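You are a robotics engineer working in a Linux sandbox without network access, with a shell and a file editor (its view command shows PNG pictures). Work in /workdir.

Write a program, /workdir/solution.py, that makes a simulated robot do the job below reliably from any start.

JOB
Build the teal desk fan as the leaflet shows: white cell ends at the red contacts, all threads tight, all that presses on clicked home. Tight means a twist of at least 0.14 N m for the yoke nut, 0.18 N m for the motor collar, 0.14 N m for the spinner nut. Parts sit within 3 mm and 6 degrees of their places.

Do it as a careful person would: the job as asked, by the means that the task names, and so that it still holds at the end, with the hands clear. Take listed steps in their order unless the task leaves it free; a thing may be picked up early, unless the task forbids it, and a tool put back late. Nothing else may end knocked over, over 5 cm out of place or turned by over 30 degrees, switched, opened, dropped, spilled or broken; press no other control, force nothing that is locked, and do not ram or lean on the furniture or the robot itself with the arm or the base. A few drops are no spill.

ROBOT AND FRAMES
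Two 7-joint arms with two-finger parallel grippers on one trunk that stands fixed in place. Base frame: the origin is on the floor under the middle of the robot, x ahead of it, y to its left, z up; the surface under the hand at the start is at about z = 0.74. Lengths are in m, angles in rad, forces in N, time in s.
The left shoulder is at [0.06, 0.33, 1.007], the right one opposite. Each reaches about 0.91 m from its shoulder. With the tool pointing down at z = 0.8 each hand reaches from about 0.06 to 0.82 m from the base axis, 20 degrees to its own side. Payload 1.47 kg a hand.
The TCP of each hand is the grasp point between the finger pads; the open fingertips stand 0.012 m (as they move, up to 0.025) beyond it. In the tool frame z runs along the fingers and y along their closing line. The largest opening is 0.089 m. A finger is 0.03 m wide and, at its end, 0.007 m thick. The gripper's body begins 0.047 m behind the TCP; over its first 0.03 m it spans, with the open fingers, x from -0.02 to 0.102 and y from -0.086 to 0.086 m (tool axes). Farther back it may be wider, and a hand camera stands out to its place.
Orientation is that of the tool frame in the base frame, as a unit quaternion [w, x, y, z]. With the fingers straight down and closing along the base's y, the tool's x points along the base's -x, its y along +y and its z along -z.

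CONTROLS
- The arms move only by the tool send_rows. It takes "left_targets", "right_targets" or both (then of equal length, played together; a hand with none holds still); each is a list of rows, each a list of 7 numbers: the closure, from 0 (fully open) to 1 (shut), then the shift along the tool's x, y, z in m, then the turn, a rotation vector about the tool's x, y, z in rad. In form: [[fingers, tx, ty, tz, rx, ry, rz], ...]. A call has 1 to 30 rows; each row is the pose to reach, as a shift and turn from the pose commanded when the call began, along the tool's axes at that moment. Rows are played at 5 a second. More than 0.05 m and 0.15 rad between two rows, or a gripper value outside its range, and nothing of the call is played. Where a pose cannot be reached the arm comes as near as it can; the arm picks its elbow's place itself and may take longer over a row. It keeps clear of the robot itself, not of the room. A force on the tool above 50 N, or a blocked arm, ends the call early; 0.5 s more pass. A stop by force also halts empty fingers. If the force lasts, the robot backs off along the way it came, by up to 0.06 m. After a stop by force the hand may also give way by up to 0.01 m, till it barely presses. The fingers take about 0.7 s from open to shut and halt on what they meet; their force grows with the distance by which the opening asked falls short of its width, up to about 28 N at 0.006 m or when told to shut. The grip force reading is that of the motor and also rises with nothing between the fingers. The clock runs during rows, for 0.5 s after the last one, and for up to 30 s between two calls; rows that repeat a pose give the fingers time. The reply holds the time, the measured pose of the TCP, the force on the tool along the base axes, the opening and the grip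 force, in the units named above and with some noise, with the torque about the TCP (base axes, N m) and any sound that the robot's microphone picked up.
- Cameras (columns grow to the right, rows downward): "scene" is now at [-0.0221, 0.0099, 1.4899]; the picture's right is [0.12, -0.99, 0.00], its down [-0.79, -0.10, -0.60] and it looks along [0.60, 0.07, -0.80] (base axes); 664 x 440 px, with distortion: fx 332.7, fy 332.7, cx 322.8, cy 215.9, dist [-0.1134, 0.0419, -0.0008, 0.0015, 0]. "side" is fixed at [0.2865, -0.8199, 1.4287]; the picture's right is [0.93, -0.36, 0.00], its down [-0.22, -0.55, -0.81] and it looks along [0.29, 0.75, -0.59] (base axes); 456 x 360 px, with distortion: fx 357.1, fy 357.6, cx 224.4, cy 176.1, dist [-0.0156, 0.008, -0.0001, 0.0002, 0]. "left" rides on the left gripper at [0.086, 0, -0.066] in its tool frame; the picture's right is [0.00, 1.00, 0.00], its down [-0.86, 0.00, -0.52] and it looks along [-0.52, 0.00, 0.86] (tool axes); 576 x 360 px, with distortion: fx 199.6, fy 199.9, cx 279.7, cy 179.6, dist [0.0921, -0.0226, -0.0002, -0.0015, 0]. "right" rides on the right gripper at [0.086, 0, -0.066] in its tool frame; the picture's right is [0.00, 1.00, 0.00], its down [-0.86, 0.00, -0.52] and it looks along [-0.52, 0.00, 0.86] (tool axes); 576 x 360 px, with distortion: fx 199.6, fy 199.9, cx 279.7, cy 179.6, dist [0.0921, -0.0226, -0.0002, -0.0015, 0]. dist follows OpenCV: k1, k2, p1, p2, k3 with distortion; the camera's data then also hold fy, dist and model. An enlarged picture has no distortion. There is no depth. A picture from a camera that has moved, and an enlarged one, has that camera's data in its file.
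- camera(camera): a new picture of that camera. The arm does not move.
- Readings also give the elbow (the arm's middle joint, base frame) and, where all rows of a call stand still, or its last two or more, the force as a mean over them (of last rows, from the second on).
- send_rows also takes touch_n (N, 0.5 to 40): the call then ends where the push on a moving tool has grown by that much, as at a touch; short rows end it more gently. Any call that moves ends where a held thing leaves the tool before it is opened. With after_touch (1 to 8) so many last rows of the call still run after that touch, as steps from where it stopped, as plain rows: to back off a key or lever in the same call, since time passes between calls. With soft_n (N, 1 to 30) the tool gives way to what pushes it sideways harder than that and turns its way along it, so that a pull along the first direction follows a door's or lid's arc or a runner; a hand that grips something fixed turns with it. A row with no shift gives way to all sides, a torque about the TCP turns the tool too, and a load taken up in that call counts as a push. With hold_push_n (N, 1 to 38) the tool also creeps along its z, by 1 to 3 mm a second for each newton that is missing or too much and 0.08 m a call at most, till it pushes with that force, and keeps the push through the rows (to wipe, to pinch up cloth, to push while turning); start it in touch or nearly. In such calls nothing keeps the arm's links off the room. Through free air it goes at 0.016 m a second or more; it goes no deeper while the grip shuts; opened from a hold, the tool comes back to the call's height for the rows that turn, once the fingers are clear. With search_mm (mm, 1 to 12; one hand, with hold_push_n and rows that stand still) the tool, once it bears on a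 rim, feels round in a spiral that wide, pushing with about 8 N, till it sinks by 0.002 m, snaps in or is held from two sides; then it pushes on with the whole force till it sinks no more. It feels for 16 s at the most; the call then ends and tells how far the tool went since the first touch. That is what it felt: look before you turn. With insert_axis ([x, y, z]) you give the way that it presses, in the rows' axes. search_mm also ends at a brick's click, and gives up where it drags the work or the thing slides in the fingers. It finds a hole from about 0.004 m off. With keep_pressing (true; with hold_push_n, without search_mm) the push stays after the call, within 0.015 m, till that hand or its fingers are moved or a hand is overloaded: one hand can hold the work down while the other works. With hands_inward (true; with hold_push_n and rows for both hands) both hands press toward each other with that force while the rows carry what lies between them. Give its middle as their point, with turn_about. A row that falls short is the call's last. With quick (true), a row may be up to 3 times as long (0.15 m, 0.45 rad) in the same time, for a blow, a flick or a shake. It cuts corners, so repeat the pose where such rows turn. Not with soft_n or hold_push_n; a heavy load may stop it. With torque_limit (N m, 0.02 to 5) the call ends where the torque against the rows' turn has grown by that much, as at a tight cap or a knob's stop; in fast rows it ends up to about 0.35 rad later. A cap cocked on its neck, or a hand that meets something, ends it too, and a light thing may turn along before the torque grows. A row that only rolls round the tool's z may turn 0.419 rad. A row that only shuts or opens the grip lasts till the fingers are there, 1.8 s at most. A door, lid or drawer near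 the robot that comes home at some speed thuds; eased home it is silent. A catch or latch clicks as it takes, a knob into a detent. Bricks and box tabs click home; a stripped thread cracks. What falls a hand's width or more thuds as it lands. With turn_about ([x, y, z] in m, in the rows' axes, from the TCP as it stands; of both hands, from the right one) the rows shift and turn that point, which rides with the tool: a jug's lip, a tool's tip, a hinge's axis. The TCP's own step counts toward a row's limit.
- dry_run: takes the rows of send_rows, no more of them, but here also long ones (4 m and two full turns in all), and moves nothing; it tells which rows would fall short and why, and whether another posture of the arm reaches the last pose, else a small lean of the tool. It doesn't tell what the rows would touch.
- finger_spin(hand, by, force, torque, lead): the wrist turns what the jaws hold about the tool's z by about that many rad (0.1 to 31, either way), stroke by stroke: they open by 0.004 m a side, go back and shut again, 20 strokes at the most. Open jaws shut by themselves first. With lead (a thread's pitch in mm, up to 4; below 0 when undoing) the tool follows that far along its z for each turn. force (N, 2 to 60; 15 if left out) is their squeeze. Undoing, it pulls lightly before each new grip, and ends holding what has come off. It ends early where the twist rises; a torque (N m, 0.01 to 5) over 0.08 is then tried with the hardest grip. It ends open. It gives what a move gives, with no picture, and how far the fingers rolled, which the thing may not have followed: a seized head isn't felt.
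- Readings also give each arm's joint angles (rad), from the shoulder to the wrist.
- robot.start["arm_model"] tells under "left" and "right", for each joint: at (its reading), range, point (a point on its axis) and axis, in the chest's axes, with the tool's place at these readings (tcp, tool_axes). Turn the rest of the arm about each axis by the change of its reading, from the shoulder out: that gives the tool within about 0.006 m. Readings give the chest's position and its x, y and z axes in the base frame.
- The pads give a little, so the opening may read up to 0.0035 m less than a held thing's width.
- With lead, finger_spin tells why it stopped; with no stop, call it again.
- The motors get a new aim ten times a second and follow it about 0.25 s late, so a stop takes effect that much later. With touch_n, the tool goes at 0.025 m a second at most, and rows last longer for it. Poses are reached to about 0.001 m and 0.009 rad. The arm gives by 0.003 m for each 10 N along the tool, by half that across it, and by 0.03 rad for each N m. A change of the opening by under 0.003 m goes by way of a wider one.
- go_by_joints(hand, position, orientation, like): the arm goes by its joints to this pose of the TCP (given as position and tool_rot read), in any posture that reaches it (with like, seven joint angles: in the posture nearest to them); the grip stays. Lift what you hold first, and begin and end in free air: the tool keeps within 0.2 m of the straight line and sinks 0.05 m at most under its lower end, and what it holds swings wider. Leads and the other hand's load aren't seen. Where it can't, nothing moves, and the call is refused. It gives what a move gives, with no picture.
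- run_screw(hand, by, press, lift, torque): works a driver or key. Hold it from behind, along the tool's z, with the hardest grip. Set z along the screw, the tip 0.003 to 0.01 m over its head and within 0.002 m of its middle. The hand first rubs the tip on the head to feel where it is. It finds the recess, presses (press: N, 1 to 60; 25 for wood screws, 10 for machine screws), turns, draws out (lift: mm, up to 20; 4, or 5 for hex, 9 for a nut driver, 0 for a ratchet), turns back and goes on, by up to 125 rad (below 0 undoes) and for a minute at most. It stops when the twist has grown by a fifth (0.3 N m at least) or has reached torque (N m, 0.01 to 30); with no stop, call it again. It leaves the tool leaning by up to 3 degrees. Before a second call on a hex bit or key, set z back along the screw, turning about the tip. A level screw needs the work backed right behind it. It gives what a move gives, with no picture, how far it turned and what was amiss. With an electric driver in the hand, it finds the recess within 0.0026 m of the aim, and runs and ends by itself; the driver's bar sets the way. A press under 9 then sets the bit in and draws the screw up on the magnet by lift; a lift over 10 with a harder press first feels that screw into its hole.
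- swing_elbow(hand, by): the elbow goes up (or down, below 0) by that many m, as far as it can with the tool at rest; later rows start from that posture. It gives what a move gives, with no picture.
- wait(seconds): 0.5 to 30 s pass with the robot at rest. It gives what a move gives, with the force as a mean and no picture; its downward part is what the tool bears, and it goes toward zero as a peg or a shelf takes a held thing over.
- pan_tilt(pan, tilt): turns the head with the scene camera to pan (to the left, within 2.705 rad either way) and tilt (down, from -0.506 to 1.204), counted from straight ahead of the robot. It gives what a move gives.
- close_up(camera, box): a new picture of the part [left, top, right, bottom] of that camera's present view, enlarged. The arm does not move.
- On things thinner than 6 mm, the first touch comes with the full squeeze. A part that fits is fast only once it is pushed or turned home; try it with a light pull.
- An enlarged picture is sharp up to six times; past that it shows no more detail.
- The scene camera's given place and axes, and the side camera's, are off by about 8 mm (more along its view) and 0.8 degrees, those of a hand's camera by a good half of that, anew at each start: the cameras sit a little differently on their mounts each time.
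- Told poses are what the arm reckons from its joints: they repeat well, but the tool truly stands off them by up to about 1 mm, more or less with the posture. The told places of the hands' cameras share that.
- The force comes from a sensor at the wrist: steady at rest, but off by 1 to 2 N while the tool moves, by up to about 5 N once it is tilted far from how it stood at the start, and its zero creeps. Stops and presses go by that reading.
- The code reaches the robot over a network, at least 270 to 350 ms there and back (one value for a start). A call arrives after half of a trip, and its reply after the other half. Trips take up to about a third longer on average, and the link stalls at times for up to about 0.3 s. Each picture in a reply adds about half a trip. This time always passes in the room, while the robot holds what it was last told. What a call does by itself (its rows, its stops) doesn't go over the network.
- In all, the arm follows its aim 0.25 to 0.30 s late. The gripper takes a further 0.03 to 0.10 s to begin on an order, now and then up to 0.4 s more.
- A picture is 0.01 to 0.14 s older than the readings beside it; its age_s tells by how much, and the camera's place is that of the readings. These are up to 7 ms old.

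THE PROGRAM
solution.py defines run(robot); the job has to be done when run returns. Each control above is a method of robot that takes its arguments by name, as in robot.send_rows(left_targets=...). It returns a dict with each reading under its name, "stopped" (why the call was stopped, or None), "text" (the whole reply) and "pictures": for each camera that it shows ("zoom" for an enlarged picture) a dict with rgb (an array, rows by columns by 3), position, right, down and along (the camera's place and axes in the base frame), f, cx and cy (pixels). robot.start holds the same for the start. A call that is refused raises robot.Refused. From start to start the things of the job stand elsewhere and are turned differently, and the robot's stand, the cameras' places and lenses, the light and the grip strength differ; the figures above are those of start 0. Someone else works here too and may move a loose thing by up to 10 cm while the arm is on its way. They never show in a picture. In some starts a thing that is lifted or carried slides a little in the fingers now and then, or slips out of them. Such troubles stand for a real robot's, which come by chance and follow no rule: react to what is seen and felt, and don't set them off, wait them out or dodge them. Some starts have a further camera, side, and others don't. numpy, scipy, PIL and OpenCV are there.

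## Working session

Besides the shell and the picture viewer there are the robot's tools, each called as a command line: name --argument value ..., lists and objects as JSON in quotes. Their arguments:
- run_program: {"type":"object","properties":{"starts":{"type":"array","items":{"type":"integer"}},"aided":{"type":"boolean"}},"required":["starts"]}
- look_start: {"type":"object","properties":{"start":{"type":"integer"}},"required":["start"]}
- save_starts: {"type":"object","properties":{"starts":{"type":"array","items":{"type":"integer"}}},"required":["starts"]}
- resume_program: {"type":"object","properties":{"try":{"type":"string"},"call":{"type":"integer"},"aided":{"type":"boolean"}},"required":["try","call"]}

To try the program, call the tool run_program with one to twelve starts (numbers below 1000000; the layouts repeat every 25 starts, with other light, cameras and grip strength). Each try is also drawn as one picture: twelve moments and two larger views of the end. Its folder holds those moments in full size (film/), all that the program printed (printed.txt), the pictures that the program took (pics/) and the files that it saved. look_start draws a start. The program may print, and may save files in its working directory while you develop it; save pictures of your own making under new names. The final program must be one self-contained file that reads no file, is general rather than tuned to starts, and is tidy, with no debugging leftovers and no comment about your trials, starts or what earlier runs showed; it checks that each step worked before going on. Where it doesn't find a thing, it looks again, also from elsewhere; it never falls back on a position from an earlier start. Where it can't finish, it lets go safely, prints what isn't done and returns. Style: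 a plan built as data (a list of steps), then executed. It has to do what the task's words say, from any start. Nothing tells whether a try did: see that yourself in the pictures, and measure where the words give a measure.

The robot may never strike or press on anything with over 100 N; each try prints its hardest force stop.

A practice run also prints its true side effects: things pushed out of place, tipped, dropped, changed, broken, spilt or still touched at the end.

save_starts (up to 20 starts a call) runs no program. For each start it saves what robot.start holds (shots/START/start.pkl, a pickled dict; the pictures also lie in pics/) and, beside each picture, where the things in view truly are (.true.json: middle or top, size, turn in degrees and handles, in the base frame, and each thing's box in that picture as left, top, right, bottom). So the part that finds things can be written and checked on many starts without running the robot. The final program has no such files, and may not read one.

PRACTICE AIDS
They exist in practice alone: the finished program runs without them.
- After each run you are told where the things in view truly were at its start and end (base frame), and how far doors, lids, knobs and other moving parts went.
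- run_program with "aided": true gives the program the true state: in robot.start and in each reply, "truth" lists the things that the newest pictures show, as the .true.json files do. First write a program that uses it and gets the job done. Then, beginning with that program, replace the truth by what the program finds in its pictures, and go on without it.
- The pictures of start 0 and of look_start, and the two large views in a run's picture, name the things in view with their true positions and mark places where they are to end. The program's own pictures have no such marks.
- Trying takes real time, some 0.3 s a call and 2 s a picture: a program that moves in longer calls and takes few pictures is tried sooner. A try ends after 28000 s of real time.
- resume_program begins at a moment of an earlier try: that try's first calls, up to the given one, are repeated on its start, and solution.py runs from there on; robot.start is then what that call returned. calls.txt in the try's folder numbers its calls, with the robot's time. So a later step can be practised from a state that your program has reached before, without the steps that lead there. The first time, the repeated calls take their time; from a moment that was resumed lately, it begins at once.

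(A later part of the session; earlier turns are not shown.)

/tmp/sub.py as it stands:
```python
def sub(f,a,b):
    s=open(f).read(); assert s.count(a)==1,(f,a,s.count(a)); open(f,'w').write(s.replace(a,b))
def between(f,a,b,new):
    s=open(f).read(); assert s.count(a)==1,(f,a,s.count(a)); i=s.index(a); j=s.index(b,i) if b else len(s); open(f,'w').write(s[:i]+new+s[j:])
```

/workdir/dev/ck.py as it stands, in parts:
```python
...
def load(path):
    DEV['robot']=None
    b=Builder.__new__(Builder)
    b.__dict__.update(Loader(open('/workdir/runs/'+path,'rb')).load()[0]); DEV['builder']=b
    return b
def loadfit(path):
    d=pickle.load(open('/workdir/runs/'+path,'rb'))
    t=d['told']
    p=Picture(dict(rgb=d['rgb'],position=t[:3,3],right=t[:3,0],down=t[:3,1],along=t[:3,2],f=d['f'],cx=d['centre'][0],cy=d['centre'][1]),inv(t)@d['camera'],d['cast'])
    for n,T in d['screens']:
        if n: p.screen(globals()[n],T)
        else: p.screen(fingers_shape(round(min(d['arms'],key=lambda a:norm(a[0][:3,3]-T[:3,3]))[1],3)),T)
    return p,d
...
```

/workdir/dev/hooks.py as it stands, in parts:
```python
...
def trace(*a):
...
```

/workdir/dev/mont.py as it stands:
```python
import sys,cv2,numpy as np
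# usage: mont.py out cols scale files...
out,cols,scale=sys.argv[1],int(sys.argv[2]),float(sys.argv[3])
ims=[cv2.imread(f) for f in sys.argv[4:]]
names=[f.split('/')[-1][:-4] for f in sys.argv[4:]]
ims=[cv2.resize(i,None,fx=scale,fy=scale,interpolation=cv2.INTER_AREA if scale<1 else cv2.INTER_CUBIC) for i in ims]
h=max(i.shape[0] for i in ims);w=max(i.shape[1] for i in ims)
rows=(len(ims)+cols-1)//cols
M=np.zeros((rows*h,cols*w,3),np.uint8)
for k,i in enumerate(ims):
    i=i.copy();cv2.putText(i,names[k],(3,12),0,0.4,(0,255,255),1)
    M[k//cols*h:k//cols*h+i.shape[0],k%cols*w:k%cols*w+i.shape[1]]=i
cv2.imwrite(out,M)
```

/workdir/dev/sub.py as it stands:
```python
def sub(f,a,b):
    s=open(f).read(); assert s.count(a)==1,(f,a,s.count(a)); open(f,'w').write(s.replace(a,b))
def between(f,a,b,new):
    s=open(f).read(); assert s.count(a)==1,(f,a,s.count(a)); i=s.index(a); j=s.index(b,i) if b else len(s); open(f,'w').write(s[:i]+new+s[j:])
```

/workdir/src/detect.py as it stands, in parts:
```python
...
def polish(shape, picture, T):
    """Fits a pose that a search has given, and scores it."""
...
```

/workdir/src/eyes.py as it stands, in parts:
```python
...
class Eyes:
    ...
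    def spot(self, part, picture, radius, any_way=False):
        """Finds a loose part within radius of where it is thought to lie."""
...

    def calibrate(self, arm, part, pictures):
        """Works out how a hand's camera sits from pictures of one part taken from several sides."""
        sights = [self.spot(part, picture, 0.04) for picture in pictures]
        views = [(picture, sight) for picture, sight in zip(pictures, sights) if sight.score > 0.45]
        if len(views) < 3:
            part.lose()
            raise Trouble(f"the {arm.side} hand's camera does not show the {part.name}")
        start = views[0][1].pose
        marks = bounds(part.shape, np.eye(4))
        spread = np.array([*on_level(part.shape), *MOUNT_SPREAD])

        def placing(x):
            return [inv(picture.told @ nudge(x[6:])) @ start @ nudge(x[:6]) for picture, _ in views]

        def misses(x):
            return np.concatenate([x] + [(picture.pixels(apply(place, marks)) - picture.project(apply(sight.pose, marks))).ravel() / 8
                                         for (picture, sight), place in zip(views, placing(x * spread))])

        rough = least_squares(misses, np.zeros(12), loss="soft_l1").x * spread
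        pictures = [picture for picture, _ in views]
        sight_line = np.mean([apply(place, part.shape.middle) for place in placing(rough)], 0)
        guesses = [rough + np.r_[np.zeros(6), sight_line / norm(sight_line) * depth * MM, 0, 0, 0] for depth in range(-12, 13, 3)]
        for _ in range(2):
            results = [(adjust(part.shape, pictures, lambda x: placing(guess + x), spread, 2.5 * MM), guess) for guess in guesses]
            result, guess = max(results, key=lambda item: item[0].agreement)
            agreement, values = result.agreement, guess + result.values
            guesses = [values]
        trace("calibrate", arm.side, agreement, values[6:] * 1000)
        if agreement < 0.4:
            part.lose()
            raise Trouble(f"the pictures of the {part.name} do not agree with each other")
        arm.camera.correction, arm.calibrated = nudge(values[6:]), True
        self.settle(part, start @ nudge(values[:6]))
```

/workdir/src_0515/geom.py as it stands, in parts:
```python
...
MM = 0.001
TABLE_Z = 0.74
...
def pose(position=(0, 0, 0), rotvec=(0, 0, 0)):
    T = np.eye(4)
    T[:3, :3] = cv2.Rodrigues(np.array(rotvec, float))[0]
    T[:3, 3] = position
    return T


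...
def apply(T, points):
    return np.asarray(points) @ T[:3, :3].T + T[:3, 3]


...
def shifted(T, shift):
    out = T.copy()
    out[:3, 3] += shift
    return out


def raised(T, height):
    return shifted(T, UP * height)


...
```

```bash
cd /workdir/src; cat parts.py; cat detect.py
```

```text
# --------------------------------------------------------------------------
# The things on the bench (mm; the origin is the middle of the underside)
# --------------------------------------------------------------------------

BOTH = (-1, 1)
CELL_ROWS = (-4, 30)
ALONG_X = pose((0, 0, 9.2 * MM), (0, math.pi / 2, 0))
FAINT = dict(top=0.3, side=0.0, foot=0.0)
BLANK = dict(top=0.0, side=0.0, foot=0.0)

BASE = Shape(
    360,
    Solid(oblong(137.5, 127.5), 0, 4.5, "teal", top=0.3, side=0.7, foot=0.6),
    Solid(oblong(132.5, 122.5, corner=5), 4.5, 12.6, "teal", [oblong(128.4, 118.4, corner=3)], top=0.5, side=0, foot=0),
    *(Solid(oblong(52, 8, 0, y), 4, 7.6, "dark") for y in CELL_ROWS),
    *(Solid(oblong(4.2, 16, 34.95 * k, y), 4, 20.75, "red" if k > 0 else "dark") for y in CELL_ROWS for k in BOTH),
    *(Solid(oblong(5.8, 2.8, 22 * i, y + 11.1 * k), 4, 17.2, "dark") for y in CELL_ROWS for i in BOTH for k in BOTH),
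    *(Solid(oblong(17.5, 69.7, 52 * k, 14), 4, 10.5, "teal", [oblong(15.5, 67.5, 52 * k, 14)], **FAINT) for k in BOTH),
    *(Solid(oblong(3.6, 28, 40.5 * k, -42), 4, 11.8, "teal", **FAINT) for k in BOTH))

WEIGHT = Shape(180, Solid(oblong(12.1, 64), 0, 19.9, "light", mirror=True, side=0.4, foot=0.3, fillet=0.8))

CELL = Shape(
    360,
    Solid(disc(18.5), -32.3, 24.5, "purple", top=0.5, foot=1.0, frame=ALONG_X),
    Solid(disc(18.5), 24.5, 31.6, "light", foot=0.5, fillet=0.2, frame=ALONG_X),
    Solid(disc(8), 31.6, 33, frame=ALONG_X, **BLANK))

BOARD = Shape(
    180,
    Solid(oblong(75.8, 24), 0, 2.4, "lime", side=0, foot=0.1),
    Solid(oblong(13.7, 21.2), 2.4, 11.5, "dark", foot=0.5),
    *(Solid(oblong(11.9, 12, 22 * k), 2.4, 9.6, "light", mirror=True, side=0.2, foot=0.1) for k in BOTH),
    *(Solid(disc(5.9, 22 * k), 9.6, 36, "light", mirror=True, side=0.4) for k in BOTH))

SHELL = Shape(
    360,
    Solid(oblong(136.6, 126.2, corner=5.7), 0, 27.25, "teal", side=0.5, fillet=2.0),
    *(Solid(disc(8.75, 22 * k, -42), 27.25, 27.3, "dark", top=3.0, side=0, foot=0) for k in BOTH),
    Solid(oblong(18, 18, 0, 14), 27.3, 31.5, "teal", top=0.7, side=0.5, foot=0.5),
    Solid(disc(8, 0, 14), 32.7, 48.3, "grey", top=0.3, side=1.5),
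    Solid(disc(6, 0, 14), 48.3, 49.7, top=0.7, side=0, foot=0))

KNOB = Shape(0, Solid(disc(20.4), 0, 13.7, "light", side=0.4, fillet=0.8))

YOKE = Shape(
    180,
    Solid(oblong(144, 26), 0, 5.6, "light", [oblong(18.8, 18.8)], side=0.3),
    *(Solid(oblong(8, 26, 76 * k), 0, 94.3, "light", top=0.2) for k in BOTH),
    *(Solid(oblong(8, 7.67, 76 * k, 9.165 * i), 94.3, 109, "light", top=0.3, foot=0) for k in BOTH for i in BOTH),
    *(Solid(oblong(8, 5.7, 76 * k, 10.15 * i), 109, 111, "light", side=0, foot=0) for k in BOTH for i in BOTH))

NUT = Shape(0, Solid(disc(30.2), 4, 16.2, "dark", [disc(8.65)], side=0.4),
            Solid(disc(18), 0, 4, None, [disc(10.6)], **FAINT))

DRUM = Shape(
    180,
    Solid(disc(130.4), 0, 51.8, "teal", [disc(125.1)], side=0.5),
    Solid(disc(38), 0, 19.9, "teal", [disc(32.1)], side=0.3, foot=0),
    *(Solid(oblong(3, 16, 12.8 * k), 3, 19.9, "teal", top=0.7, side=0, foot=0) for k in BOTH),
    *(Solid(oblong(6.5, 18.2, 68.25 * k), 25, 39, "teal", top=1.5, side=0.5) for k in BOTH),
    *(Solid(oblong(8.6, 9.9, 75.8 * k), 29.2, 38.7, "teal", top=3.0, side=1.5, foot=1.0) for k in BOTH))

CLIP = Shape(180, Solid(oblong(12.8, 31), 0, 5.8, "dark", top=0.6, side=0.6, foot=1.0),
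             Solid(oblong(11.45, 30.3), 5.8, 14, "dark", side=0.6, foot=0))

MOTOR = Shape(
    180,
    Solid(disc(28.1, flats=22), 0, 21.7, "light", mirror=True, side=0.3, foot=0.2, fillet=0.2),
    Solid(disc(11.9), 21.7, 27, "orange", side=0.7, foot=0.7),
    Solid(disc(5.9), 27, 53.7, "grey", top=0.4, side=0.6, mirror=True))

COLLAR = Shape(0, Solid(disc(46.3), 12, 15, "light", [disc(14.8)], side=0, foot=0),
               Solid(disc(46.3), 0, 12, "light", top=0, side=0.3))

BLADE = np.array([(10.6, -7.8, 0.2), (23.4, -14.1, 0.2), (37.7, -18.5, 0.2), (54.1, -17.6, 0.2),
                  (54.3, 17.6, 11.3), (41.2, 7.8, 11.3), (27.7, 3.5, 11.0), (13.0, 1.7, 11.1)])
IMPELLER = Shape(
    72,
    Solid(disc(26), 0, 19, "grey", [disc(6.6)], side=0.3, foot=0),
    *(Sheet(apply(flat_mm(degrees=72 * k), BLADE), "grey", 0.4) for k in range(5)))

SPINNER = Shape(0, Solid(disc(22.4), 0, 10, "orange", top=0.4, side=0.4),
                Solid(disc(19.9), 10, 12.7, "orange", top=0.7, side=0, foot=0))

GRILLE = Shape(
    0,
    Solid(disc(136.7), 0, 21.9, "light", [disc(125.2)], side=0.5),
    Solid(disc(86.5), 19, 21.9, "light", [disc(82.1)], **FAINT),
    Solid(disc(42.2), 19, 31.5, "light", [disc(30.6)], side=0.2, foot=0))

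CAP = Shape(0, Solid(disc(38.3), 6, 13.2, "light", mirror=True, side=0.3, foot=0.2, fillet=0.8),
            Solid(disc(29), 0, 6, **BLANK))

RACK_FLOOR = 6.2 * MM
RACK = Shape(
    180,
    Solid(oblong(71.5, 63.3), 0, 6.2, "dark", side=0.5, foot=0.5),
    *(Solid(oblong(6, 3, 26 * k, y), 6.2, 15, "dark", **FAINT) for k in BOTH for y in (-28, -6, 6, 28)))

LEAFLET = Shape(360, Solid(oblong(305, 510, 152.5), -3, 0, "light", side=0, foot=0,
                           frame=pose(rotvec=(0, -math.radians(55), 0))))

BENCH = Shape(180, Solid(oblong(845, 1222), -1, 0, "mat", side=0, foot=0))


def likenesses(shape, T):
    """The poses in which a shape looks as it does at T."""
    step = shape.period or math.radians(15)
    return [T @ flat(yaw=k * step) for k in range(round(2 * math.pi / step))]


def lowest(shape, T):
    return apply(T, shape.corners)[:, 2].min()


def grounded(shape, T):
    """How a shape that is turned like T rests over the origin of a level surface."""
    return shifted(T, -np.r_[apply(T, shape.middle)[:2], lowest(shape, T)])


TOPPLED = {
    WEIGHT: [(0, 90)],
    BOARD: [(108, 0)],
    KNOB: [(90, 0), (180, 0)],
    YOKE: [(90, 0)],
    NUT: [(90, 0), (180, 0)],
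    CLIP: [(0, 90), (180, 0)],
    MOTOR: [(0, 90), (90, 0), (0, 104), (108, 0)],
    COLLAR: [(90, 0), (180, 0)],
    SPINNER: [(90, 0), (180, 0)],
    CAP: [(90, 0), (180, 0)],
}


UNDERSIDES = {shape: Shape(math.degrees(shape.period), Solid(mark, 0, 0.1, top=0, side=0, foot=1))
              for shape, mark in ((KNOB, disc(8.8)), (NUT, disc(18)), (CLIP, oblong(8.8, 26.8)),
                                  (COLLAR, disc(41.4)), (SPINNER, disc(8.8)), (CAP, disc(29)))}


def rests(shape):
    """The ways in which a shape may come to rest, the upright one first."""
    return [np.eye(4)] + [grounded(shape, pose(rotvec=np.radians([*tip, 0]))) for tip in TOPPLED.get(shape, ())]


# --------------------------------------------------------------------------
# Searching pictures for shapes by their colours and edges
# --------------------------------------------------------------------------

COLOURS = ("mat", "teal", "lime", "light", "grey", "dark", "purple", "orange", "red")
SLANTS = 8
FULL, UNKNOWN = 250, 75


def chroma(rgb):
    logs = np.log(rgb + 8.0)
    return logs[..., 1] - logs[..., 0], logs[..., 2] - logs[..., 1]


def colour_cast(rgb):
    """How much too blue a camera shows the green mat."""
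    green, blue = chroma(cv2.GaussianBlur(np.asarray(rgb, np.float32), (0, 0), 1.5))
    mat = (green > 0.4) & (blue < 0.05)
    return float(np.median((blue + 0.1 * green)[mat])) + 0.085 if mat.sum() > 500 else 0.0


def colour_maps(rgb, cast):
    """How much each pixel looks like each of the colours, in their order."""
    green, blue = chroma(rgb)
    blue -= cast
    value = rgb[..., 1]
    usual = float(np.median(value[green > 0.2])) if np.mean(green > 0.2) > 0.02 else 90.0
    nearby = cv2.resize(cv2.medianBlur(value[::6, ::6].astype(np.uint8), 11), value.shape[::-1])
    neutral = ramp(np.abs(green), 0.3, 0.14) * ramp(np.abs(blue), 0.35, 0.2)
    yield np.maximum(ramp(green, 0.0, 0.15) * ramp(blue + 0.1 * green, 0.04, -0.02), UNKNOWN / FULL)
    yield ramp(green, 0.08, 0.25) * ramp(blue + 0.1 * green, -0.06, -0.01)
    yield ramp(green, 0.0, 0.1) * ramp(blue + 0.25 * green, 0.03, -0.06)
    yield neutral * ramp(value / usual, 0.7, 1.25)
    yield neutral
    yield neutral * ramp(value / np.maximum(usual, nearby), 2.0, 1.1)
    yield ramp(blue - green, 0.15, 0.45) * ramp(blue, 0.05, 0.2)
    yield ramp(blue, -0.2, -0.4) * ramp(green, 0.15, 0.0)
    yield ramp(green, -0.05, -0.3) * ramp(np.abs(blue), 0.35, 0.2)


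def edge_maps(rgb):
    """How much each pixel looks like an edge of each slant."""
    xx = xy = yy = 0
    for channel in cv2.split(rgb):
        root = cv2.GaussianBlur(np.sqrt(np.maximum(channel, 0)), (0, 0), 0.7)
        across, down = (cv2.Sobel(root, cv2.CV_32F, *axis, scale=1 / 8) for axis in ((1, 0), (0, 1)))
        xx, xy, yy = xx + across * across, xy + across * down, yy + down * down
    for k in range(SLANTS):
        s, c = math.sin(k * math.pi / SLANTS), math.cos(k * math.pi / SLANTS)
        square = np.maximum(s * s * xx - 2 * s * c * xy + c * c * yy, 0)
        strength = np.maximum(np.sqrt(square) - np.sqrt(np.maximum(xx + yy - square, 0)), 0) ** 2
        yield cv2.blur(cv2.dilate(strength / (strength + 0.04), np.ones((2, 2))), (2, 2), anchor=(0, 0))


def shrinkage(tolerance, grain):
    return 2 ** (max(0, round(2 * math.log2(tolerance / grain))) / 2)


def clues(picture, shrink):
    """Maps of how much each pixel looks like each colour and each slant of edge, at a coarser size."""
    if shrink not in picture.clues:
        small = cv2.resize(picture.rgb, None, fx=1 / shrink, fy=1 / shrink, interpolation=cv2.INTER_AREA)
        layers = itertools.chain(colour_maps(cv2.GaussianBlur(small, (0, 0), 0.6), picture.cast), edge_maps(small))
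        maps = np.array([np.pad(np.uint8(layer * FULL + 0.5), 1, constant_values=UNKNOWN) for layer in layers])
        picture.clues[shrink] = maps, 0
    maps, known = picture.clues[shrink]
    if known != len(picture.screens):
        taken = np.pad(cv2.resize(picture.taken, (maps.shape[2] - 2, maps.shape[1] - 2), interpolation=cv2.INTER_AREA), 1)
        if picture.cluttered:
            maps[COLOURS.index("mat"), cv2.dilate(taken, np.ones((3, 3))) > 0] = FULL
        else:
            maps[:, taken > 0] = UNKNOWN
        picture.clues[shrink] = maps, len(picture.screens)
    return maps


@functools.lru_cache(maxsize=4000)
def probes(shape, eye, up, tolerance):
    """Points on and round a shape as seen from an eye, what each should look like, and its weight."""
    eye, rng = shape.middle + np.array(eye), np.random.default_rng(0)
    spacing = max(1.5 * tolerance, shape.radius / 14)
    points, ways, out, trust = seen_edges(shape.solids, eye, spacing, up != (0, 0, 1))
    rows = [np.c_[points, ways, np.full(len(trust), -1), np.outer(trust / trust.sum(), [1, 0, 0])]]
    patches = {}
    for solid in (solid for solid in shape.solids if solid.colour):
        skin, normals, flank = solid.skin(spacing)
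        area = np.sum(normals * (eye - skin), 1) * ~(solid.mirror & (normals @ up < 0.75)) * np.where(flank, 0.6, 1.0)
        colour = "grey" if solid.mirror and norm(eye - shape.middle) < 0.4 else solid.colour
        patches.setdefault(colour, []).append(np.c_[skin + 0.1 * MM * normals, area][area > 0])
    sight = (points - eye) / np.linalg.norm(points - eye, axis=1, keepdims=True)
    aside = np.cross(ways, sight)
    aside *= (np.sign(np.sum(aside * out, 1)) / (np.linalg.norm(aside, axis=1) + 1e-9))[:, None]
    patches["mat"] = [np.c_[points + (2 * tolerance + MM) * aside + 2 * shape.radius * sight, trust]]
    for colour, patch in patches.items():
        patch = np.vstack(patch)
        patch = patch[rng.permutation(len(patch))[:160]]
        patch = patch[~hidden_by(shape.solids, patch[:, :3], eye)][:60]
        if colour == "mat":
            patch[:, :3] += 2 * shape.radius * (eye - patch[:, :3]) / np.linalg.norm(eye - patch[:, :3], axis=1, keepdims=True)
        weight = patch[:, 3] / max(patch[:, 3].sum(), 1e-9) * len(patch) ** 0.5
        rows.append(np.c_[patch[:, :3], np.tile([0, 0, 0, COLOURS.index(colour)], (len(patch), 1)),
                          np.outer(weight, [0, 0, 1] if colour == "mat" else [0, 1, 0])])
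    rows = np.vstack(rows)
    return rows[:, :3], rows[:, 3:6], rows[:, 6].astype(int), rows[:, 7:] / np.maximum(rows[:, 7:].sum(0), 1e-9)


def likeness(shape, picture, T, shifts, tolerance):
    """For the shape at T and each shift: how well its edges, its colours and the mat round it show."""
    middle, back = apply(T, shape.middle), inv(picture.camera)
    eye = apply(inv(T), picture.camera[:3, 3]) - shape.middle
    distance = 1.3 ** round(math.log(norm(eye), 1.3))
    eye = np.round(eye / norm(eye) * 8) / 8 * distance
    points, ways, layers, weights = probes(shape, tuple(eye), tuple(T[2, :3].round() + 0), tolerance)
    shrink = shrinkage(tolerance, picture.grain(middle))
    maps = clues(picture, shrink)
    points = apply(back @ T, points)
    way = picture.pixels(points + 1e-4 * ways @ (back @ T)[:3, :3].T) - picture.pixels(points)
    slant = np.rint(np.arctan2(way[:, 1], way[:, 0]) / math.pi * SLANTS).astype(int) % SLANTS
    layers = np.where(layers < 0, len(COLOURS) + slant, layers).astype(np.int32)
    shifts = (shifts @ back[:3, :3].T).astype(np.float32)
    x, y, z = (points[:, k].astype(np.float32) + shifts[:, k, None] for k in range(3))
    scale = np.float32(picture.f / shrink) / z
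    centre = ((picture.centre + 0.5) / shrink + 1).tolist()
    columns = np.clip(x * scale + centre[0], 0, maps.shape[2] - 1).astype(np.int32)
    rows = np.clip(y * scale + centre[1], 0, maps.shape[1] - 1).astype(np.int32)
    return np.float32(maps.ravel()[(layers * maps.shape[1] + rows) * maps.shape[2] + columns]) @ np.float32(weights / FULL)


def merit(marks):
    edges, colours, mat = np.moveaxis(marks, -1, 0)
    return (edges + 0.02) ** 0.5 * (colours + 0.02) ** 0.5 * (0.5 + 0.5 * mat)


def coarseness(shape):
    return float(np.clip(shape.radius / 20, 1.25 * MM, 8 * MM))


def search(shape, picture, places, rest=np.eye(4), yaws=None, keep=3, tolerance=None):
    """The likeliest poses of a shape at the given places, best first. rest is how it lies at yaw 0."""
    tolerance = tolerance or coarseness(shape)
    if yaws is None:
        period = shape.period if abs(rest[2, 2]) > 0.99 else 2 * math.pi
        yaws = np.linspace(0, period, max(1, round(period * shape.radius / tolerance / 2.5)), endpoint=False)
    found = []
    tiles = np.round((places[:, :2] - places[:, :2].mean(0)) / 0.16)
    for tile in np.unique(tiles, axis=0):
        batch = places[np.all(tiles == tile, 1)]
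        centre = batch.mean(0)
        for yaw in yaws:
            T = flat(*centre, yaw) @ rest
            merits = merit(likeness(shape, picture, T, batch - centre, tolerance))
            for _ in range(keep):
                k = np.argmax(merits)
                found.append((merits[k], shifted(T, batch[k] - centre)))
                merits[np.linalg.norm(batch - batch[k], axis=1) < 4 * tolerance] = 0
    best = []
    for _, T in sorted(found, key=lambda item: -item[0]):
        near = [other for other in best if norm(apply(T, shape.middle) - apply(other, shape.middle)) < 6 * tolerance]
        apart = [abs(wrap(norm(rotvec(inv(other) @ T)), shape.period or 1e-6)) * shape.radius for other in near]
        if min(apart, default=1.0) > 6 * tolerance and (len(near) < 2 or len(places) == 1):
            best.append(T)
        if len(best) == keep:
            break
    return best


def polish(shape, picture, T):
    """Fits a pose that a search has given, and scores it."""
    tolerance, spread = coarseness(shape), on_level(shape, T=T)
    if picture.grain(T[:3, 3]) < tolerance / 2:
        tolerance = max(tolerance / 2.5, 0.7 * MM)
        turns = np.linspace(-3, 3, 7) * 1.5 * tolerance / shape.radius if spread[5] else [0.0]
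        middle = apply(T, shape.middle)
        T = search(shape, picture, grid(middle, 4 * tolerance, tolerance), shifted(T, -middle), turns, 1, tolerance)[0]
    result = fit(shape, [picture], T, spread, 2.5 * tolerance)
    if shape is DRUM and tilt_of(T) < 0.1:
        poses = search(shape.key, picture, result.pose[None, :3, 3], keep=5, tolerance=tolerance)
        turned = [fit(shape.key, [picture], T, on_level(shape, 0.5 * MM), 2 * tolerance) for T in poses]
        T = max(turned, key=lambda other: other.agreement).pose
        result = fit(shape, [picture], T, spread, tolerance)
    result.score = score(shape, picture, result)
    return result


def score(shape, picture, result):
    tolerance = max(coarseness(shape) / 2.5, 0.7 * MM, picture.grain(result.pose[:3, 3]))
    marks = likeness(shape, picture, result.pose, np.zeros((1, 3)), tolerance)[0]
    return float(merit(np.r_[(marks[0] + result.agreement * result.share ** 0.5) / 2, marks[1:]]))


def promising(shape, picture, places, rest=np.eye(4)):
    """Those places at which the picture shows some edges and enough of the shape's main colour."""
    grain = picture.grain(places.mean(0))
    shrink = shrinkage(coarseness(shape), grain)
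    maps = clues(picture, shrink)
    width = 1 + 2 * int(0.8 * shape.radius / grain / shrink)
    pixels = picture.project(places + apply(rest, shape.middle))
    worth = picture.shows(pixels)
    names = {solid.colour for solid in shape.solids} if picture.cluttered else {shape.solids[shape is BOARD].colour}
    colour = maps[[name in names for name in COLOURS] + [False] * SLANTS].max(0)
    for layer in (np.float32(colour) / FULL, (np.float32(maps[len(COLOURS):].max(0)) / FULL) ** 3):
        amount = cv2.blur(layer * (layer > (UNKNOWN + 2) / FULL), (width, width))
        columns, rows = np.clip((pixels + 0.5) / shrink + 1, 0, np.array(amount.shape[::-1]) - 1).astype(int).T
        worth &= amount[rows, columns] > 0.04
    return places[worth]


def sightings(shape, picture, places, rest=np.eye(4), keep=4):
    """Scored fits of a shape at the most likely of the given places, best first."""
    places = promising(shape, picture, places, rest)
    poses = search(shape, picture, places, rest, keep=keep) if len(places) else []
    return sorted((polish(shape, picture, T) for T in poses), key=lambda result: -result.score)


def attitudes(shape):
    """The ways in which a fallen part may be turned about its middle, 0.3 rad apart."""
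    def angles(span, scale=1.0):
        return np.linspace(0, span, max(1, round(span * scale / 0.3)), endpoint=False)

    for tilt in np.arange(0, math.pi if shape in TOPPLED else 0.7, 0.3):
        for way, spin in itertools.product(angles(2 * math.pi, math.sin(tilt)), angles(shape.period)):
            T = flat(yaw=way) @ pose(rotvec=(0, tilt, 0)) @ flat(yaw=spin - way) @ pose(-shape.middle)
            if shape is not CELL or abs(T[2, 1]) < 0.08:
                yield T


def fit_freely(shape, pictures, T, reach):
    """Fits a part's height and slant, too, to pictures taken at different places, and scores the result."""
    spread = (0.01, 0.01, 0.01, 0.0 if shape is CELL else 0.2, 0.2, 0.2 if shape.period else 0.0)
    result = fit(shape, pictures, T, spread, reach, T @ pose(shape.middle))
    result.score = float(np.mean([score(shape, picture, result) for picture in pictures]))
    return result


def rating(shape, pictures, T, shifts, tolerance):
    """How much all pictures look like the shape at T with each shift; not at all where it sinks into the bench."""
    ratings = np.float32(lowest(shape, T) + shifts[:, 2] > TABLE_Z - tolerance)
    for picture in pictures if ratings.any() else ():
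        ratings[ratings > 0] *= merit(likeness(shape, picture, T, shifts[ratings > 0], tolerance))
    return ratings


def home_in(shape, pictures, T, tolerance):
    """Shifts and turns a pose step by step to where the pictures look most like the shape; gives its rating, too."""
    steps = np.mgrid[-1:2, -1:2, -1:2].reshape(3, -1).T * 0.7 * tolerance
    turns = [np.zeros(3)] + [axis * k for axis in np.eye(3)[shape is CELL:2 + bool(shape.period)] for k in BOTH]
    for _ in range(6):
        poses = [T @ pose(shape.middle, turn * tolerance / shape.radius) @ pose(-shape.middle) for turn in turns]
        ratings = np.array([rating(shape, pictures, other, steps, tolerance) for other in poses])
        turn, step = np.unravel_index(np.argmax(ratings), ratings.shape)
        T = shifted(poses[turn], steps[step])
        if not turn and not steps[step].any():
            break
    return ratings.max(), T


def distinct(shape, rated, apart, keep, possible):
    """The best of some rated poses that are possible and differ from each other."""
    marks, best = [shape.middle, shape.middle + UP * shape.radius, shape.middle + (shape.radius * bool(shape.period), 0, 0)], []
    for _, T in sorted(rated, key=lambda item: -item[0]):
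        alike = np.array([apply(like, marks) for like in likenesses(shape, T)[:5 if shape.period else 1]])
        if all(np.linalg.norm(alike - apply(other, marks), axis=2).max(1).min() > apart for other in best) and possible(T):
            best.append(T)
        if len(best) == keep:
            break
    return best


def search_freely(shape, pictures, places, tolerance, possible):
    """Scored fits of a shape that is turned any way, with its middle near one of the places, best first."""
    for picture in pictures:
        places = promising(shape, picture, places, pose(-shape.middle)) if len(places) else places
    rated, tiles = [], np.round((places[:, :2] - places[:, :2].min(0, initial=9)) // 0.08)
    for tile, attitude in itertools.product(np.unique(tiles, axis=0), attitudes(shape)):
        batch = places[np.all(tiles == tile, 1)]
        ratings = rating(shape, pictures, shifted(attitude, batch.mean(0)), batch - batch.mean(0), tolerance)
        rated.append((ratings.max(), shifted(attitude, batch[np.argmax(ratings)])))
    for keep in (60, 40, 15):
        rated = [home_in(shape, pictures, T, tolerance) for T in distinct(shape, rated, 3 * tolerance, keep, possible)]
        tolerance = max(tolerance / 2, MM)
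    fits = [fit_freely(shape, pictures, T, 3 * MM) for T in distinct(shape, rated, 2 * MM, 10, possible)]
    fits = [fit_freely(shape, pictures, result.pose, 1.5 * MM) for result in fits]
    return sorted((result for result in fits if possible(result.pose)), key=lambda result: -result.score - result.agreement)
```

```bash
cd /workdir/runs; grep "calibrate" 0{19,2}*/log.txt | awk '$5<0.7' | cut -c1-150; cd 029_start78; python ../../dev/mont.py /tmp/a.jpg 2 0.8 fits/011_*.jpg fits/012_*.jpg fits/013_*.jpg fits/014_*.jpg
```

```text
025_start53/log.txt:[28 72s] calibrate left 0.52 [  1.2    2.85 -10.55  -0.13  -5.56   2.2 ] 
029_start78/log.txt:[29 75s] calibrate left 0.51 [ 0.12  3.39 10.64  4.05  0.26 -8.8 ] 
```

View /tmp/a.jpg

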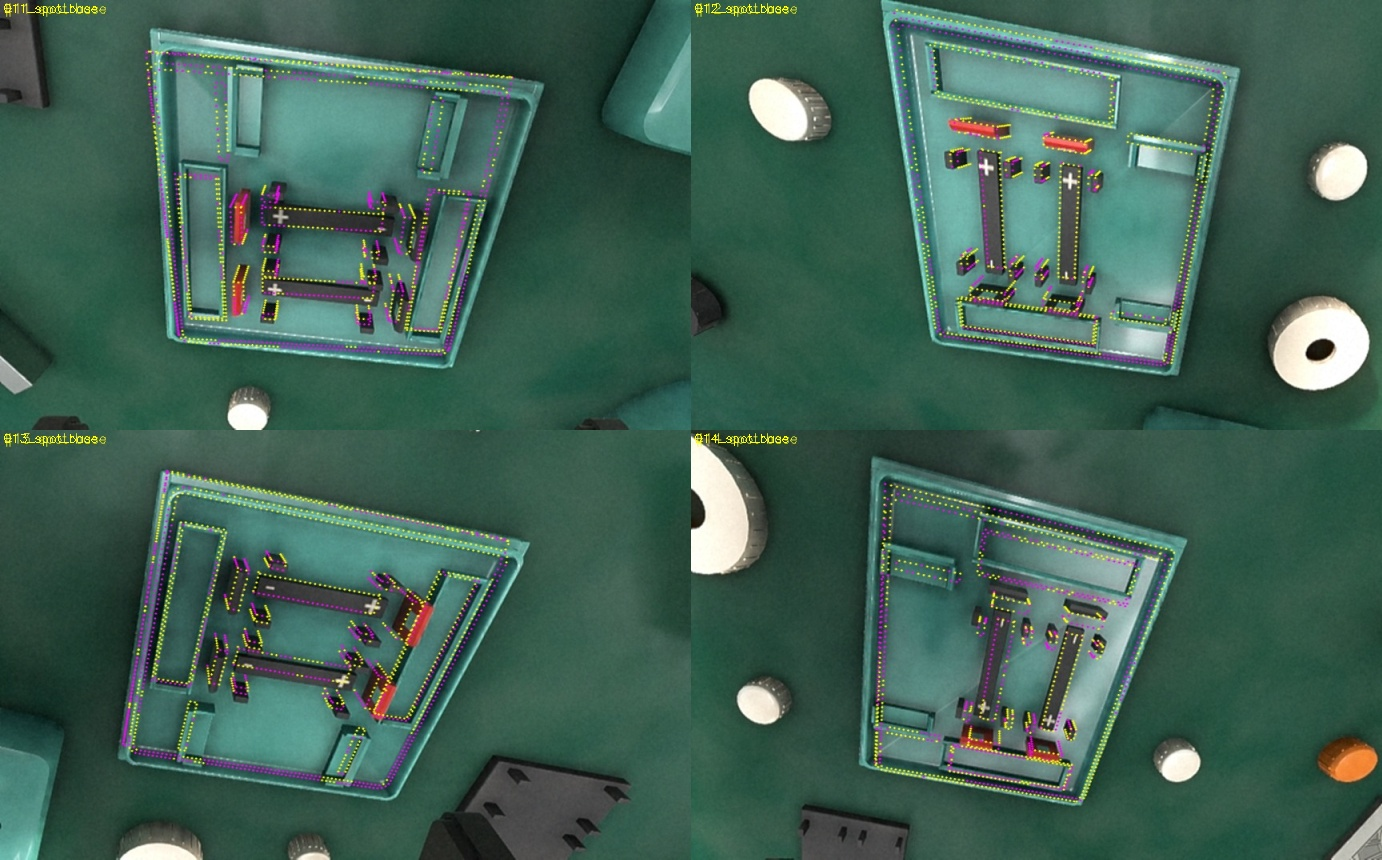

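```bash
cd /workdir/dev; cat > tcal2.py <<'E'
from ck import *
import glob,time
# tcal2.py RUN first : recalibrate from saved calibration pictures
def redo(run,ks,side):
    b=load(run+'/ck_1.pkl'); b.eyes.landmarks=[]
    pics=[]
    for k in ks:
        p,d=loadfit(f'{run}/fits/{k:03d}.pkl'); p.camera=p.told; pics.append(p)
    base=b.world.parts['base']; base.pose=d['pose']; base.pixel=None
    arm=b.arms[side=='right']
    t=time.time()
    b.eyes.calibrate(arm,base,pics); print(run,side,base.pose[:3,3]*1000,round(time.time()-t,1))
if __name__=='__main__':
    for run in sys.argv[1:]:
        L=open(f'/workdir/runs/{run}/log.txt').read().splitlines()
        for i,l in enumerate(L):
            if 'calibrate' in l:
                ks=[int(x.split('#')[1]) for x in L[i-4:i] if 'spot base' in x]
                print('was',l)
                redo(run,ks,l.split()[3])
E
cd ../src; sed -i 's/for depth in range(-12, 13, 3)\]/for depth in range(-27, 28, 3)]/' eyes.py; cd ../dev; python tcal2.py 029_start78 025_start53 2>&1 | grep -v "^spot"; grep -h calibrate ../runs/0{1,2}*/log.txt | tr -d '[]' | awk '{print $8}' | sort -n | uniq | tr '\n' ' '
```

```text
was [19 52s] calibrate right 0.77 [ 1.05 -2.48  9.48 -6.89  6.69 -6.22] 
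calibrate right 0.768 [ 1.14 -2.48  9.41 -6.89  6.28 -6.15]
029_start78 right [596.84 -28.94 740.  ] 6.4
was [29 75s] calibrate left 0.51 [ 0.12  3.39 10.64  4.05  0.26 -8.8 ] 
calibrate left 0.508 [-3.94  5.25 10.54 12.58 17.76 -0.4 ]
029_start78 left [597.21 -30.02 740.  ] 5.9
was [18 50s] calibrate right 0.79 [-0.4   1.35 -0.37 -5.41  3.76 -5.29] 
calibrate right 0.787 [-0.39  1.34 -0.38 -5.47  3.72 -5.3 ]
025_start53 right [596.61 -28.8  740.  ] 4.8
was [28 72s] calibrate left 0.52 [  1.2    2.85 -10.55  -0.13  -5.56   2.2 ] 
calibrate left 0.697 [  1.46   1.03 -13.99  -8.06  -5.17 -11.64]
025_start53 left [597.2  -27.52 740.  ] 5.6
-13.29 -11.8 -10.55 -10.03 -10.02 -9.74 -7.71 -7.52 -7.17 -6.98 -6.95 -6.42 -5.91 -4.94 -4.92 -3.94 -3.93 -3.88 -3.54 -3.48 -2.99 -2.97 -2.91 -2.64 -2.6 -2.58 -2.32 -2.3 -2.11 -2. -1.93 -1.39 -1.23 -1.12 -0.7 -0.63 -0.61 -0.52 -0.5 -0.37 -0.31 -0.01 0.13 0.27 0.41 0.83 0.84 0.94 1.68 2.02 2.21 2.94 3.27 3.43 3.84 3.91 3.99 4.18 4.84 4.88 4.96 5.12 5.3 5.57 5.73 6.47 6.55 6.83 6.97 7.01 7.02 7.27 7.51 7.67 7.76 8.11 8.24 9.48 10.64 
```

```bash
cd /workdir/src; PYTHONPATH=../dev python - <<'E'
from sub import *
sub('eyes.py','''    def calibrate(self, arm, part, pictures):
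        """Works out how a hand's camera sits from pictures of one part taken from several sides."""
        sights = [self.spot(part, picture, 0.04) for picture in pictures]
''','''    def gauge(self, part, picture):
        """Where a part seems to be, at whatever height, to a camera whose mount is not yet known."""
        sight = self.spot(part, picture, 0.04)
        for rises in (range(-20, 21, 4), (-2, 0, 2)):
            ray = picture.camera[:3, 3] - apply(sight.pose, part.shape.middle)
            poses = (shifted(sight.pose, ray / ray[2] * rise * MM) for rise in rises)
            sight = max((polish(part.shape, picture, T) for T in poses), key=lambda result: result.score)
        trace("gauge", part.name, sight.score, sight.agreement, sight.pose[:3, 3] * 1000)
        return sight

    def calibrate(self, arm, part, pictures):
        """Works out how a hand's camera sits from pictures of one part taken from several sides."""
        sights = [self.gauge(part, picture) for picture in pictures]
''')
sub('eyes.py','''        start = views[0][1].pose
''','''        start = raised(views[0][1].pose, TABLE_Z - views[0][1].pose[2, 3])
''')
sub('eyes.py','ravel() / 8','ravel() / 3')
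sub('eyes.py','range(-27, 28, 3)','range(-4, 5, 2)')
E
cd ../dev; python tcal2.py 029_start78 025_start53 029_start75 2>&1 | grep -v "^spot"
```

```text
was [19 52s] calibrate right 0.77 [ 1.05 -2.48  9.48 -6.89  6.69 -6.22] 
gauge base 0.87 0.795 [592.92 -30.29 748.  ]
gauge base 0.822 0.744 [596.35 -23.54 750.  ]
gauge base 0.89 0.807 [600.67 -27.88 748.  ]
gauge base 0.841 0.673 [597.37 -33.7  750.  ]
calibrate right 0.768 [ 1.14 -2.5   9.41 -6.96  6.24 -6.15]
029_start78 right [596.84 -28.94 740.  ] 6.5
was [29 75s] calibrate left 0.51 [ 0.12  3.39 10.64  4.05  0.26 -8.8 ] 
gauge base 0.857 0.73 [586.97 -29.4  752.  ]
gauge base 0.804 0.542 [595.88 -39.44 754.  ]
gauge base 0.821 0.697 [603.82 -29.15 750.  ]
gauge base 0.859 0.73 [594.6  -20.08 752.  ]
calibrate left 0.706 [ 0.18  0.9  14.25 -3.53 -4.2  -8.24]
029_start78 left [595.99 -29.21 740.  ] 6.3
was [18 50s] calibrate right 0.79 [-0.4   1.35 -0.37 -5.41  3.76 -5.29] 
gauge base 0.835 0.768 [594.46 -28.38 740.  ]
gauge base 0.802 0.745 [597.29 -26.16 740.  ]
gauge base 0.826 0.809 [598.16 -29.14 738.  ]
gauge base 0.822 0.637 [594.92 -32.44 742.  ]
calibrate right 0.787 [-0.39  1.34 -0.38 -5.46  3.72 -5.3 ]
025_start53 right [596.61 -28.8  740.  ] 5.0
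was [28 72s] calibrate left 0.52 [  1.2    2.85 -10.55  -0.13  -5.56   2.2 ] 
gauge base 0.886 0.735 [602.32 -26.8  726.  ]
gauge base 0.818 0.558 [594.95 -25.22 730.  ]
gauge base 0.801 0.701 [591.73 -29.35 726.  ]
gauge base 0.835 0.671 [598.25 -31.19 728.  ]
calibrate left 0.714 [  1.63   0.35 -14.45 -10.73  -6.12 -10.95]
025_start53 left [597.26 -27.69 740.  ] 5.8
was [19 50s] calibrate right 0.75 [ -3.11  -8.4   -6.95 -11.43  -1.73  -3.48] 
gauge base 0.839 0.757 [603.46 -15.9  738.  ]
gauge base 0.776 0.635 [596.69 -25.56 740.  ]
gauge base 0.818 0.724 [585.11 -18.79 738.  ]
gauge base 0.822 0.721 [593.41  -8.89 738.  ]
calibrate right 0.753 [ -3.13  -8.41  -6.95 -11.46  -1.64  -3.53]
029_start75 right [594.33 -17.76 740.  ] 4.6
was [29 72s] calibrate left 0.74 [  2.07  -5.74  -9.74 -11.54  -3.51  -1.28] 
gauge base 0.893 0.764 [603.04 -17.95 734.  ]
gauge base 0.859 0.735 [595.09 -10.31 734.  ]
gauge base 0.846 0.751 [586.92 -19.21 732.  ]
gauge base 0.87 0.765 [595.89 -25.32 732.  ]
calibrate left 0.743 [  2.05  -5.75  -9.74 -11.56  -3.44  -1.23]
029_start75 left [595.32 -17.9  740.  ] 5.3
```

```bash
cd /workdir/src; sed -i 's/if sight.score > 0.45\]/if sight.score > LIKELY]/; s/        if agreement < 0.4:/        if agreement < AGREED + 0.05:/' eyes.py; cd ../runs/029_start83; awk '/=== STEP 10/,/=== STEP 13/' log.txt | grep -v "press\|stroke\|tighten" | cut -c1-150 | head -120
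```

```text
[391 733s] === STEP 10 yoke 
[393 736s] CHANGES 0.71 [(471, 416, 7, 7, 36.0), (599, 378, 20, 15, 144.5), (579, 373, 13, 8, 79.0), (439, 371, 19, 20, 295.5), (273, 243, 43, 25, 609
[395 739s] spot yoke 0.91 #145
[397 743s] last look yoke 0.73 1.00 [-0.2  -0.05  0.    0.    0.   -0.04] #146
[399 748s] shut yoke 8.00 8.00 [-0.2  0.3  0.7] None 
[402 752s] held yoke firm 0.64 0.70 0.69 [-0.33  0.61 -0.77  0.47 -2.34  1.92] #147
[404 757s] set down [-0.04  0.39  0.77] [-0.2  0.3  1.1] 
[408 763s] spot yoke 0.88 #148
[410 768s] last look yoke 0.65 1.00 [-0.52  0.64  0.    0.    0.   -3.68] #149
[412 773s] shut yoke 8.00 8.00 [-0.3  0.3  0.8] None 
[416 778s] held yoke firm 0.84 0.86 0.84 [-0.53  0.48 -1.38  0.32  0.77 -1.09] #150
[417 778s] locate shell 0.68 0.61 [-0.32  0.89  0.    0.    0.    2.41] 1.37 #151
[419 785s] lower [ 0.15 -0.04  1.68] [-0.3  0.2  0. ] [] None 
[423 790s] height 1.08 
[427 794s] locate yoke 0.76 0.95 [-0.47 -0.07  0.    0.    0.    1.51] 0.83 #152
[427 794s] after yoke [-0.47 13.93 27.3   0.    0.    1.51] [] 
[427 794s] CHECKPOINT 11 call 427 real 1020 
[427 794s] === STEP 11 yoke nut 
[429 797s] CHANGES 0.74 [(600, 427, 8, 14, 89.5), (601, 418, 7, 8, 42.0), (655, 414, 9, 10, 65.5), (625, 406, 8, 7, 42.0), (577, 372, 77, 43, 632.0), 
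[431 801s] spot nut 0.92 #153
[433 804s] last look nut 0.73 1.00 [-0.25 -0.25  0.    0.    0.    0.  ] #154
[435 808s] shut nut 29.20 30.00 [0.  0.2 0.9] None 
[440 814s] held nut firm 0.68 0.68 0.68 [-0.38  0.52 -0.21  0.02 -0.3   0.  ] #155
[441 814s] locate shell 0.73 0.50 [ 0.2  -0.24  0.    0.    0.    2.14] 1.25 #156
[443 820s] lower [ 0.24  0.19 16.21] [-0.5  0.   1. ] [] stopped in row 6 (right hand): the force on the tool changed by as much as was asked; the com
[446 824s] height 15.61 
[446 824s] NOT HOME 15.61 [] 
[449 827s] held nut firm 0.68 0.68 0.68 [ 0.06  0.01 -0.08  0.02 -0.07 -0.  ] #157
[450 827s] locate shell 0.72 0.50 [ 0.1  -0.18  0.    0.    0.    0.76] 1.28 #158
[452 833s] lower [-0.07 -0.1   9.99] [-0.1  0.2  0.6] [] None 
[458 840s] height 8.09 
[506 978s] locate nut 0.73 0.96 [-1.1   0.51  0.    0.    0.    0.  ] 0.00 #159
[506 978s] after nut [   0.49   12.89   32.9     0.      0.   2420.8 ] [] 
[506 978s] CHECKPOINT 12 call 506 real 1328 
[506 978s] === STEP 12 drum 
[510 984s] CHANGES 0.73 [(600, 427, 7, 8, 42.0), (655, 414, 9, 10, 64.0), (628, 400, 24, 14, 170.5), (577, 372, 50, 26, 392.5), (540, 315, 9, 8, 55.0)
[512 989s] spot drum 0.87 #160
[514 994s] last look drum 0.70 0.87 [ 0.15 -0.38  0.    0.    0.   -0.54] #161
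[516 999s] shut drum 36.80 38.00 [ 0.8 -0.2 -0.3] None 
[520 1005s] held drum firm 0.84 0.85 0.85 0.85 [ 1.37  0.31 -0.82  1.28 -2.86 -1.81] #162
[522 1010s] set down [ 0.6  -0.06  1.16] [0.7 0.  0.1] 
[526 1015s] spot drum 0.83 #163
[528 1018s] last look drum 0.71 0.87 [0.32 0.2  0.   0.   0.   1.98] #164
[530 1023s] shut drum 38.00 38.00 [ 0.4 -0.2  0.4] None 
[534 1029s] held drum firm 0.79 0.79 0.82 0.83 [0.62 0.41 1.33 2.66 2.2  0.53] #165
[535 1029s] locate yoke 0.77 0.86 [-0.14  0.58  0.    0.    0.   -4.71] 0.73 #166
[537 1038s] lower [ 0.21 -0.45 16.57] [0.1 0.6 0.5] [] stopped in row 20 (left hand): the force on the tool changed by as much as was asked; the comma
[540 1041s] height 16.17 
[540 1041s] NOT HOME 16.17 [] 
[543 1044s] held drum firm 0.82 0.82 0.84 0.83 [ 0.03 -0.05  0.05  1.5   1.1   0.27] #167
[544 1044s] locate yoke 0.77 0.86 [ 0.1   0.37  0.    0.    0.   -5.93] 0.66 #168
[546 1052s] lower [ 0.25 -0.24 16.01] [0.4 0.3 0.3] [] stopped in row 21 (left hand): the force on the tool changed by as much as was asked; the comma
[549 1056s] height 15.81 
[549 1056s] NOT HOME 15.81 [] 
[552 1058s] held drum firm 0.83 0.83 0.83 0.82 [-0.   -0.01  0.    0.98  0.12 -1.32] #169
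[553 1058s] locate yoke 0.77 0.86 [-0.18  0.21  0.    0.    0.   -2.23] 0.69 #170
[555 1067s] lower [ 0.24  0.2  16.92] [ 0.1  0.1 -0.1] [] stopped in row 20 (left hand): the force on the tool changed by as much as was asked; the co
[558 1070s] height 16.82 
[558 1070s] NOT HOME 16.82 [] 
[561 1073s] held drum firm 0.83 0.83 0.83 0.83 [ 0.   -0.01 -0.    0.66  0.2   0.48] #171
[562 1073s] locate yoke 0.76 0.85 [0.02 0.06 0.   0.   0.   0.04] 0.70 #172
[564 1081s] lower [-0.43 -0.43 15.41] [ 0.6 -0.4 -1.2] [] stopped in row 21 (left hand): the force on the tool changed by as much as was asked; the co
[568 1086s] height 14.11 
[568 1086s] NOT HOME 14.11 [] 
[571 1088s] held drum firm 0.66 0.66 0.74 0.77 [-0.1  -0.27 -0.17 -2.46  0.62  1.87] #173
[572 1088s] locate yoke 0.78 0.86 [0.02 0.06 0.   0.   0.   2.46] 0.67 #174
[574 1096s] lower [ 0.02 -0.07 17.69] [0.8 0.  0.2] [] stopped in row 19 (left hand): the force on the tool changed by as much as was asked; the comma
[577 1100s] height 17.59 
[577 1100s] NOT HOME 17.59 [] 
[580 1102s] held drum firm 0.72 0.72 0.80 0.81 [ 0.02  0.09 -0.08 -2.65  0.88  1.83] #175
[581 1102s] locate yoke 0.79 0.86 [-0.01  0.    0.    0.    0.   -0.62] 0.70 #176
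[583 1111s] lower [-0.1  -0.12 16.47] [0.8 0.  0.6] [] stopped in row 20 (left hand): the force on the tool changed by as much as was asked; the comma
[586 1114s] height 16.37 
[586 1114s] NOT HOME 16.37 [] 
[589 1117s] held drum firm 0.84 0.84 0.84 0.84 [ 0.09  0.18 -0.37  1.24 -0.7  -0.24] #177
[590 1117s] locate yoke 0.77 0.85 [-0.12 -0.27  0.    0.    0.    4.83] 0.69 #178
[592 1125s] lower [-0.02 -0.24 16.55] [0.2 0.2 0.3] [] stopped in row 20 (left hand): the force on the tool changed by as much as was asked; the comma
[594 1127s] height 16.55 
[594 1127s] NOT HOME 16.55 [] 
[595 1128s] TROUBLE the drum does not go home 
[598 1134s] held drum firm 0.82 0.82 0.83 0.83 [-0.    0.03 -0.01  0.96 -0.14 -0.26] #179
[600 1138s] set down [ 0.39 -0.2   1.05] [ 1.1 -0.3 -0.2] 
[604 1144s] CHANGES 0.73 [(31, 417, 8, 24, 150.5), (31, 409, 7, 7, 36.0), (0, 390, 8, 13, 55.0), (439, 375, 20, 20, 224.0), (586, 373, 7, 8, 42.0), (1
[606 1147s] spot drum 0.85 #180
[606 1147s] spot impeller 0.34 #181
[608 1150s] last look drum 0.70 0.87 [ 0.22 -0.36  0.    0.    0.   -3.79] #182
[610 1156s] shut drum 38.00 38.00 [ 0.9 -0.4 -0.1] None 
[614 1162s] held drum SUNK 0.37 0.80 0.82 0.84 [ 1.35  0.35  0.94  2.22 -6.32  0.86] #183
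[615 1162s] locate yoke 0.77 0.84 [0.09 0.22 0.   0.   0.   0.13] 0.73 #184
[617 1171s] lower [ 0.43  0.38 16.96] [0.7 0.  0.3] [] stopped in row 19 (left hand): the force on the tool changed by as much as was asked; the comma
[620 1174s] height 16.76 
[620 1174s] NOT HOME 16.76 [] 
[623 1177s] held drum firm 0.81 0.81 0.82 0.84 [ 0.01 -0.01 -0.03  1.71 -0.34 -0.15] #185
[624 1177s] locate yoke 0.80 0.84 [-0.05 -0.47  0.    0.    0.   -1.16] 0.66 #186
[626 1185s] lower [ 0.12 -0.4  16.4 ] [0.2 0.1 0.3] [] stopped in row 20 (left hand): the force on the tool changed by as much as was asked; the comma
[629 1189s] height 16.00 
[629 1189s] NOT HOME 16.00 [] 
[632 1191s] held drum firm 0.81 0.82 0.81 0.84 [-0.   -0.05 -0.09 -1.06  0.19 -1.19] #187
[633 1191s] locate yoke 0.77 0.85 [ 0.11  0.27  0.    0.    0.   -6.82] 0.66 #188
[635 1200s] lower [ 0.15  0.2  16.77] [ 0.3 -0.1  0.6] [] stopped in row 20 (left hand): the force on the tool changed by as much as was asked; the co
[637 1202s] height 16.77 
[637 1202s] NOT HOME 16.77 [] 
[640 1204s] held drum firm 0.82 0.82 0.82 0.82 [ 0.01  0.03 -0.05  0.03  0.26 -0.12] #189
[641 1204s] locate yoke 0.79 0.85 [0.12 0.28 0.   0.   0.   1.29] 0.66 #190
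[643 1213s] lower [-0.01  0.48 16.82] [ 0.7 -0.6 -0.3] [] stopped in row 20 (left hand): the force on the tool changed by as much as was asked; the co
[646 1216s] height 16.72 
[646 1216s] NOT HOME 16.72 [] 
[649 1219s] held drum firm 0.81 0.81 0.81 0.83 [-0.01  0.   -0.01  0.15 -0.05 -0.42] #191
[650 1219s] locate yoke 0.79 0.85 [ 0.03 -0.12  0.    0.    0.    0.8 ] 0.66 #192
[652 1227s] lower [ 0.08 -0.34 15.75] [0.  0.3 0.5] [] stopped in row 20 (left hand): the force on the tool changed by as much as was asked; the comma
[656 1232s] height 14.45 
[656 1232s] NOT HOME 14.45 [] 
[659 1234s] held drum firm 0.71 0.71 0.78 0.79 [-0.04 -0.17 -0.19 -2.72  0.23  1.07] #193
[660 1234s] locate yoke 0.78 0.85 [ 0.08 -0.12  0.    0.    0.   -5.37] 0.67 #194
[662 1243s] lower [-0.54  0.44 15.91] [ 0.7 -0.4 -1.1] [] stopped in row 20 (left hand): the force on the tool changed by as much as was asked; the co
[666 1247s] height 14.31 
[666 1247s] NOT HOME 14.31 [] 
[669 1250s] held drum firm 0.57 0.57 0.70 0.73 [-0.08  0.5  -0.42  2.11 -0.64  0.59] #195
[670 1250s] locate yoke 0.80 0.85 [  0.32  -0.52   0.     0.     0.   -20.29] 0.67 #196
[672 1258s] lower [-0.31  0.14 16.34] [0.6 0.2 0.2] [] stopped in row 21 (left hand): the force on the tool changed by as much as was asked; the comma
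```

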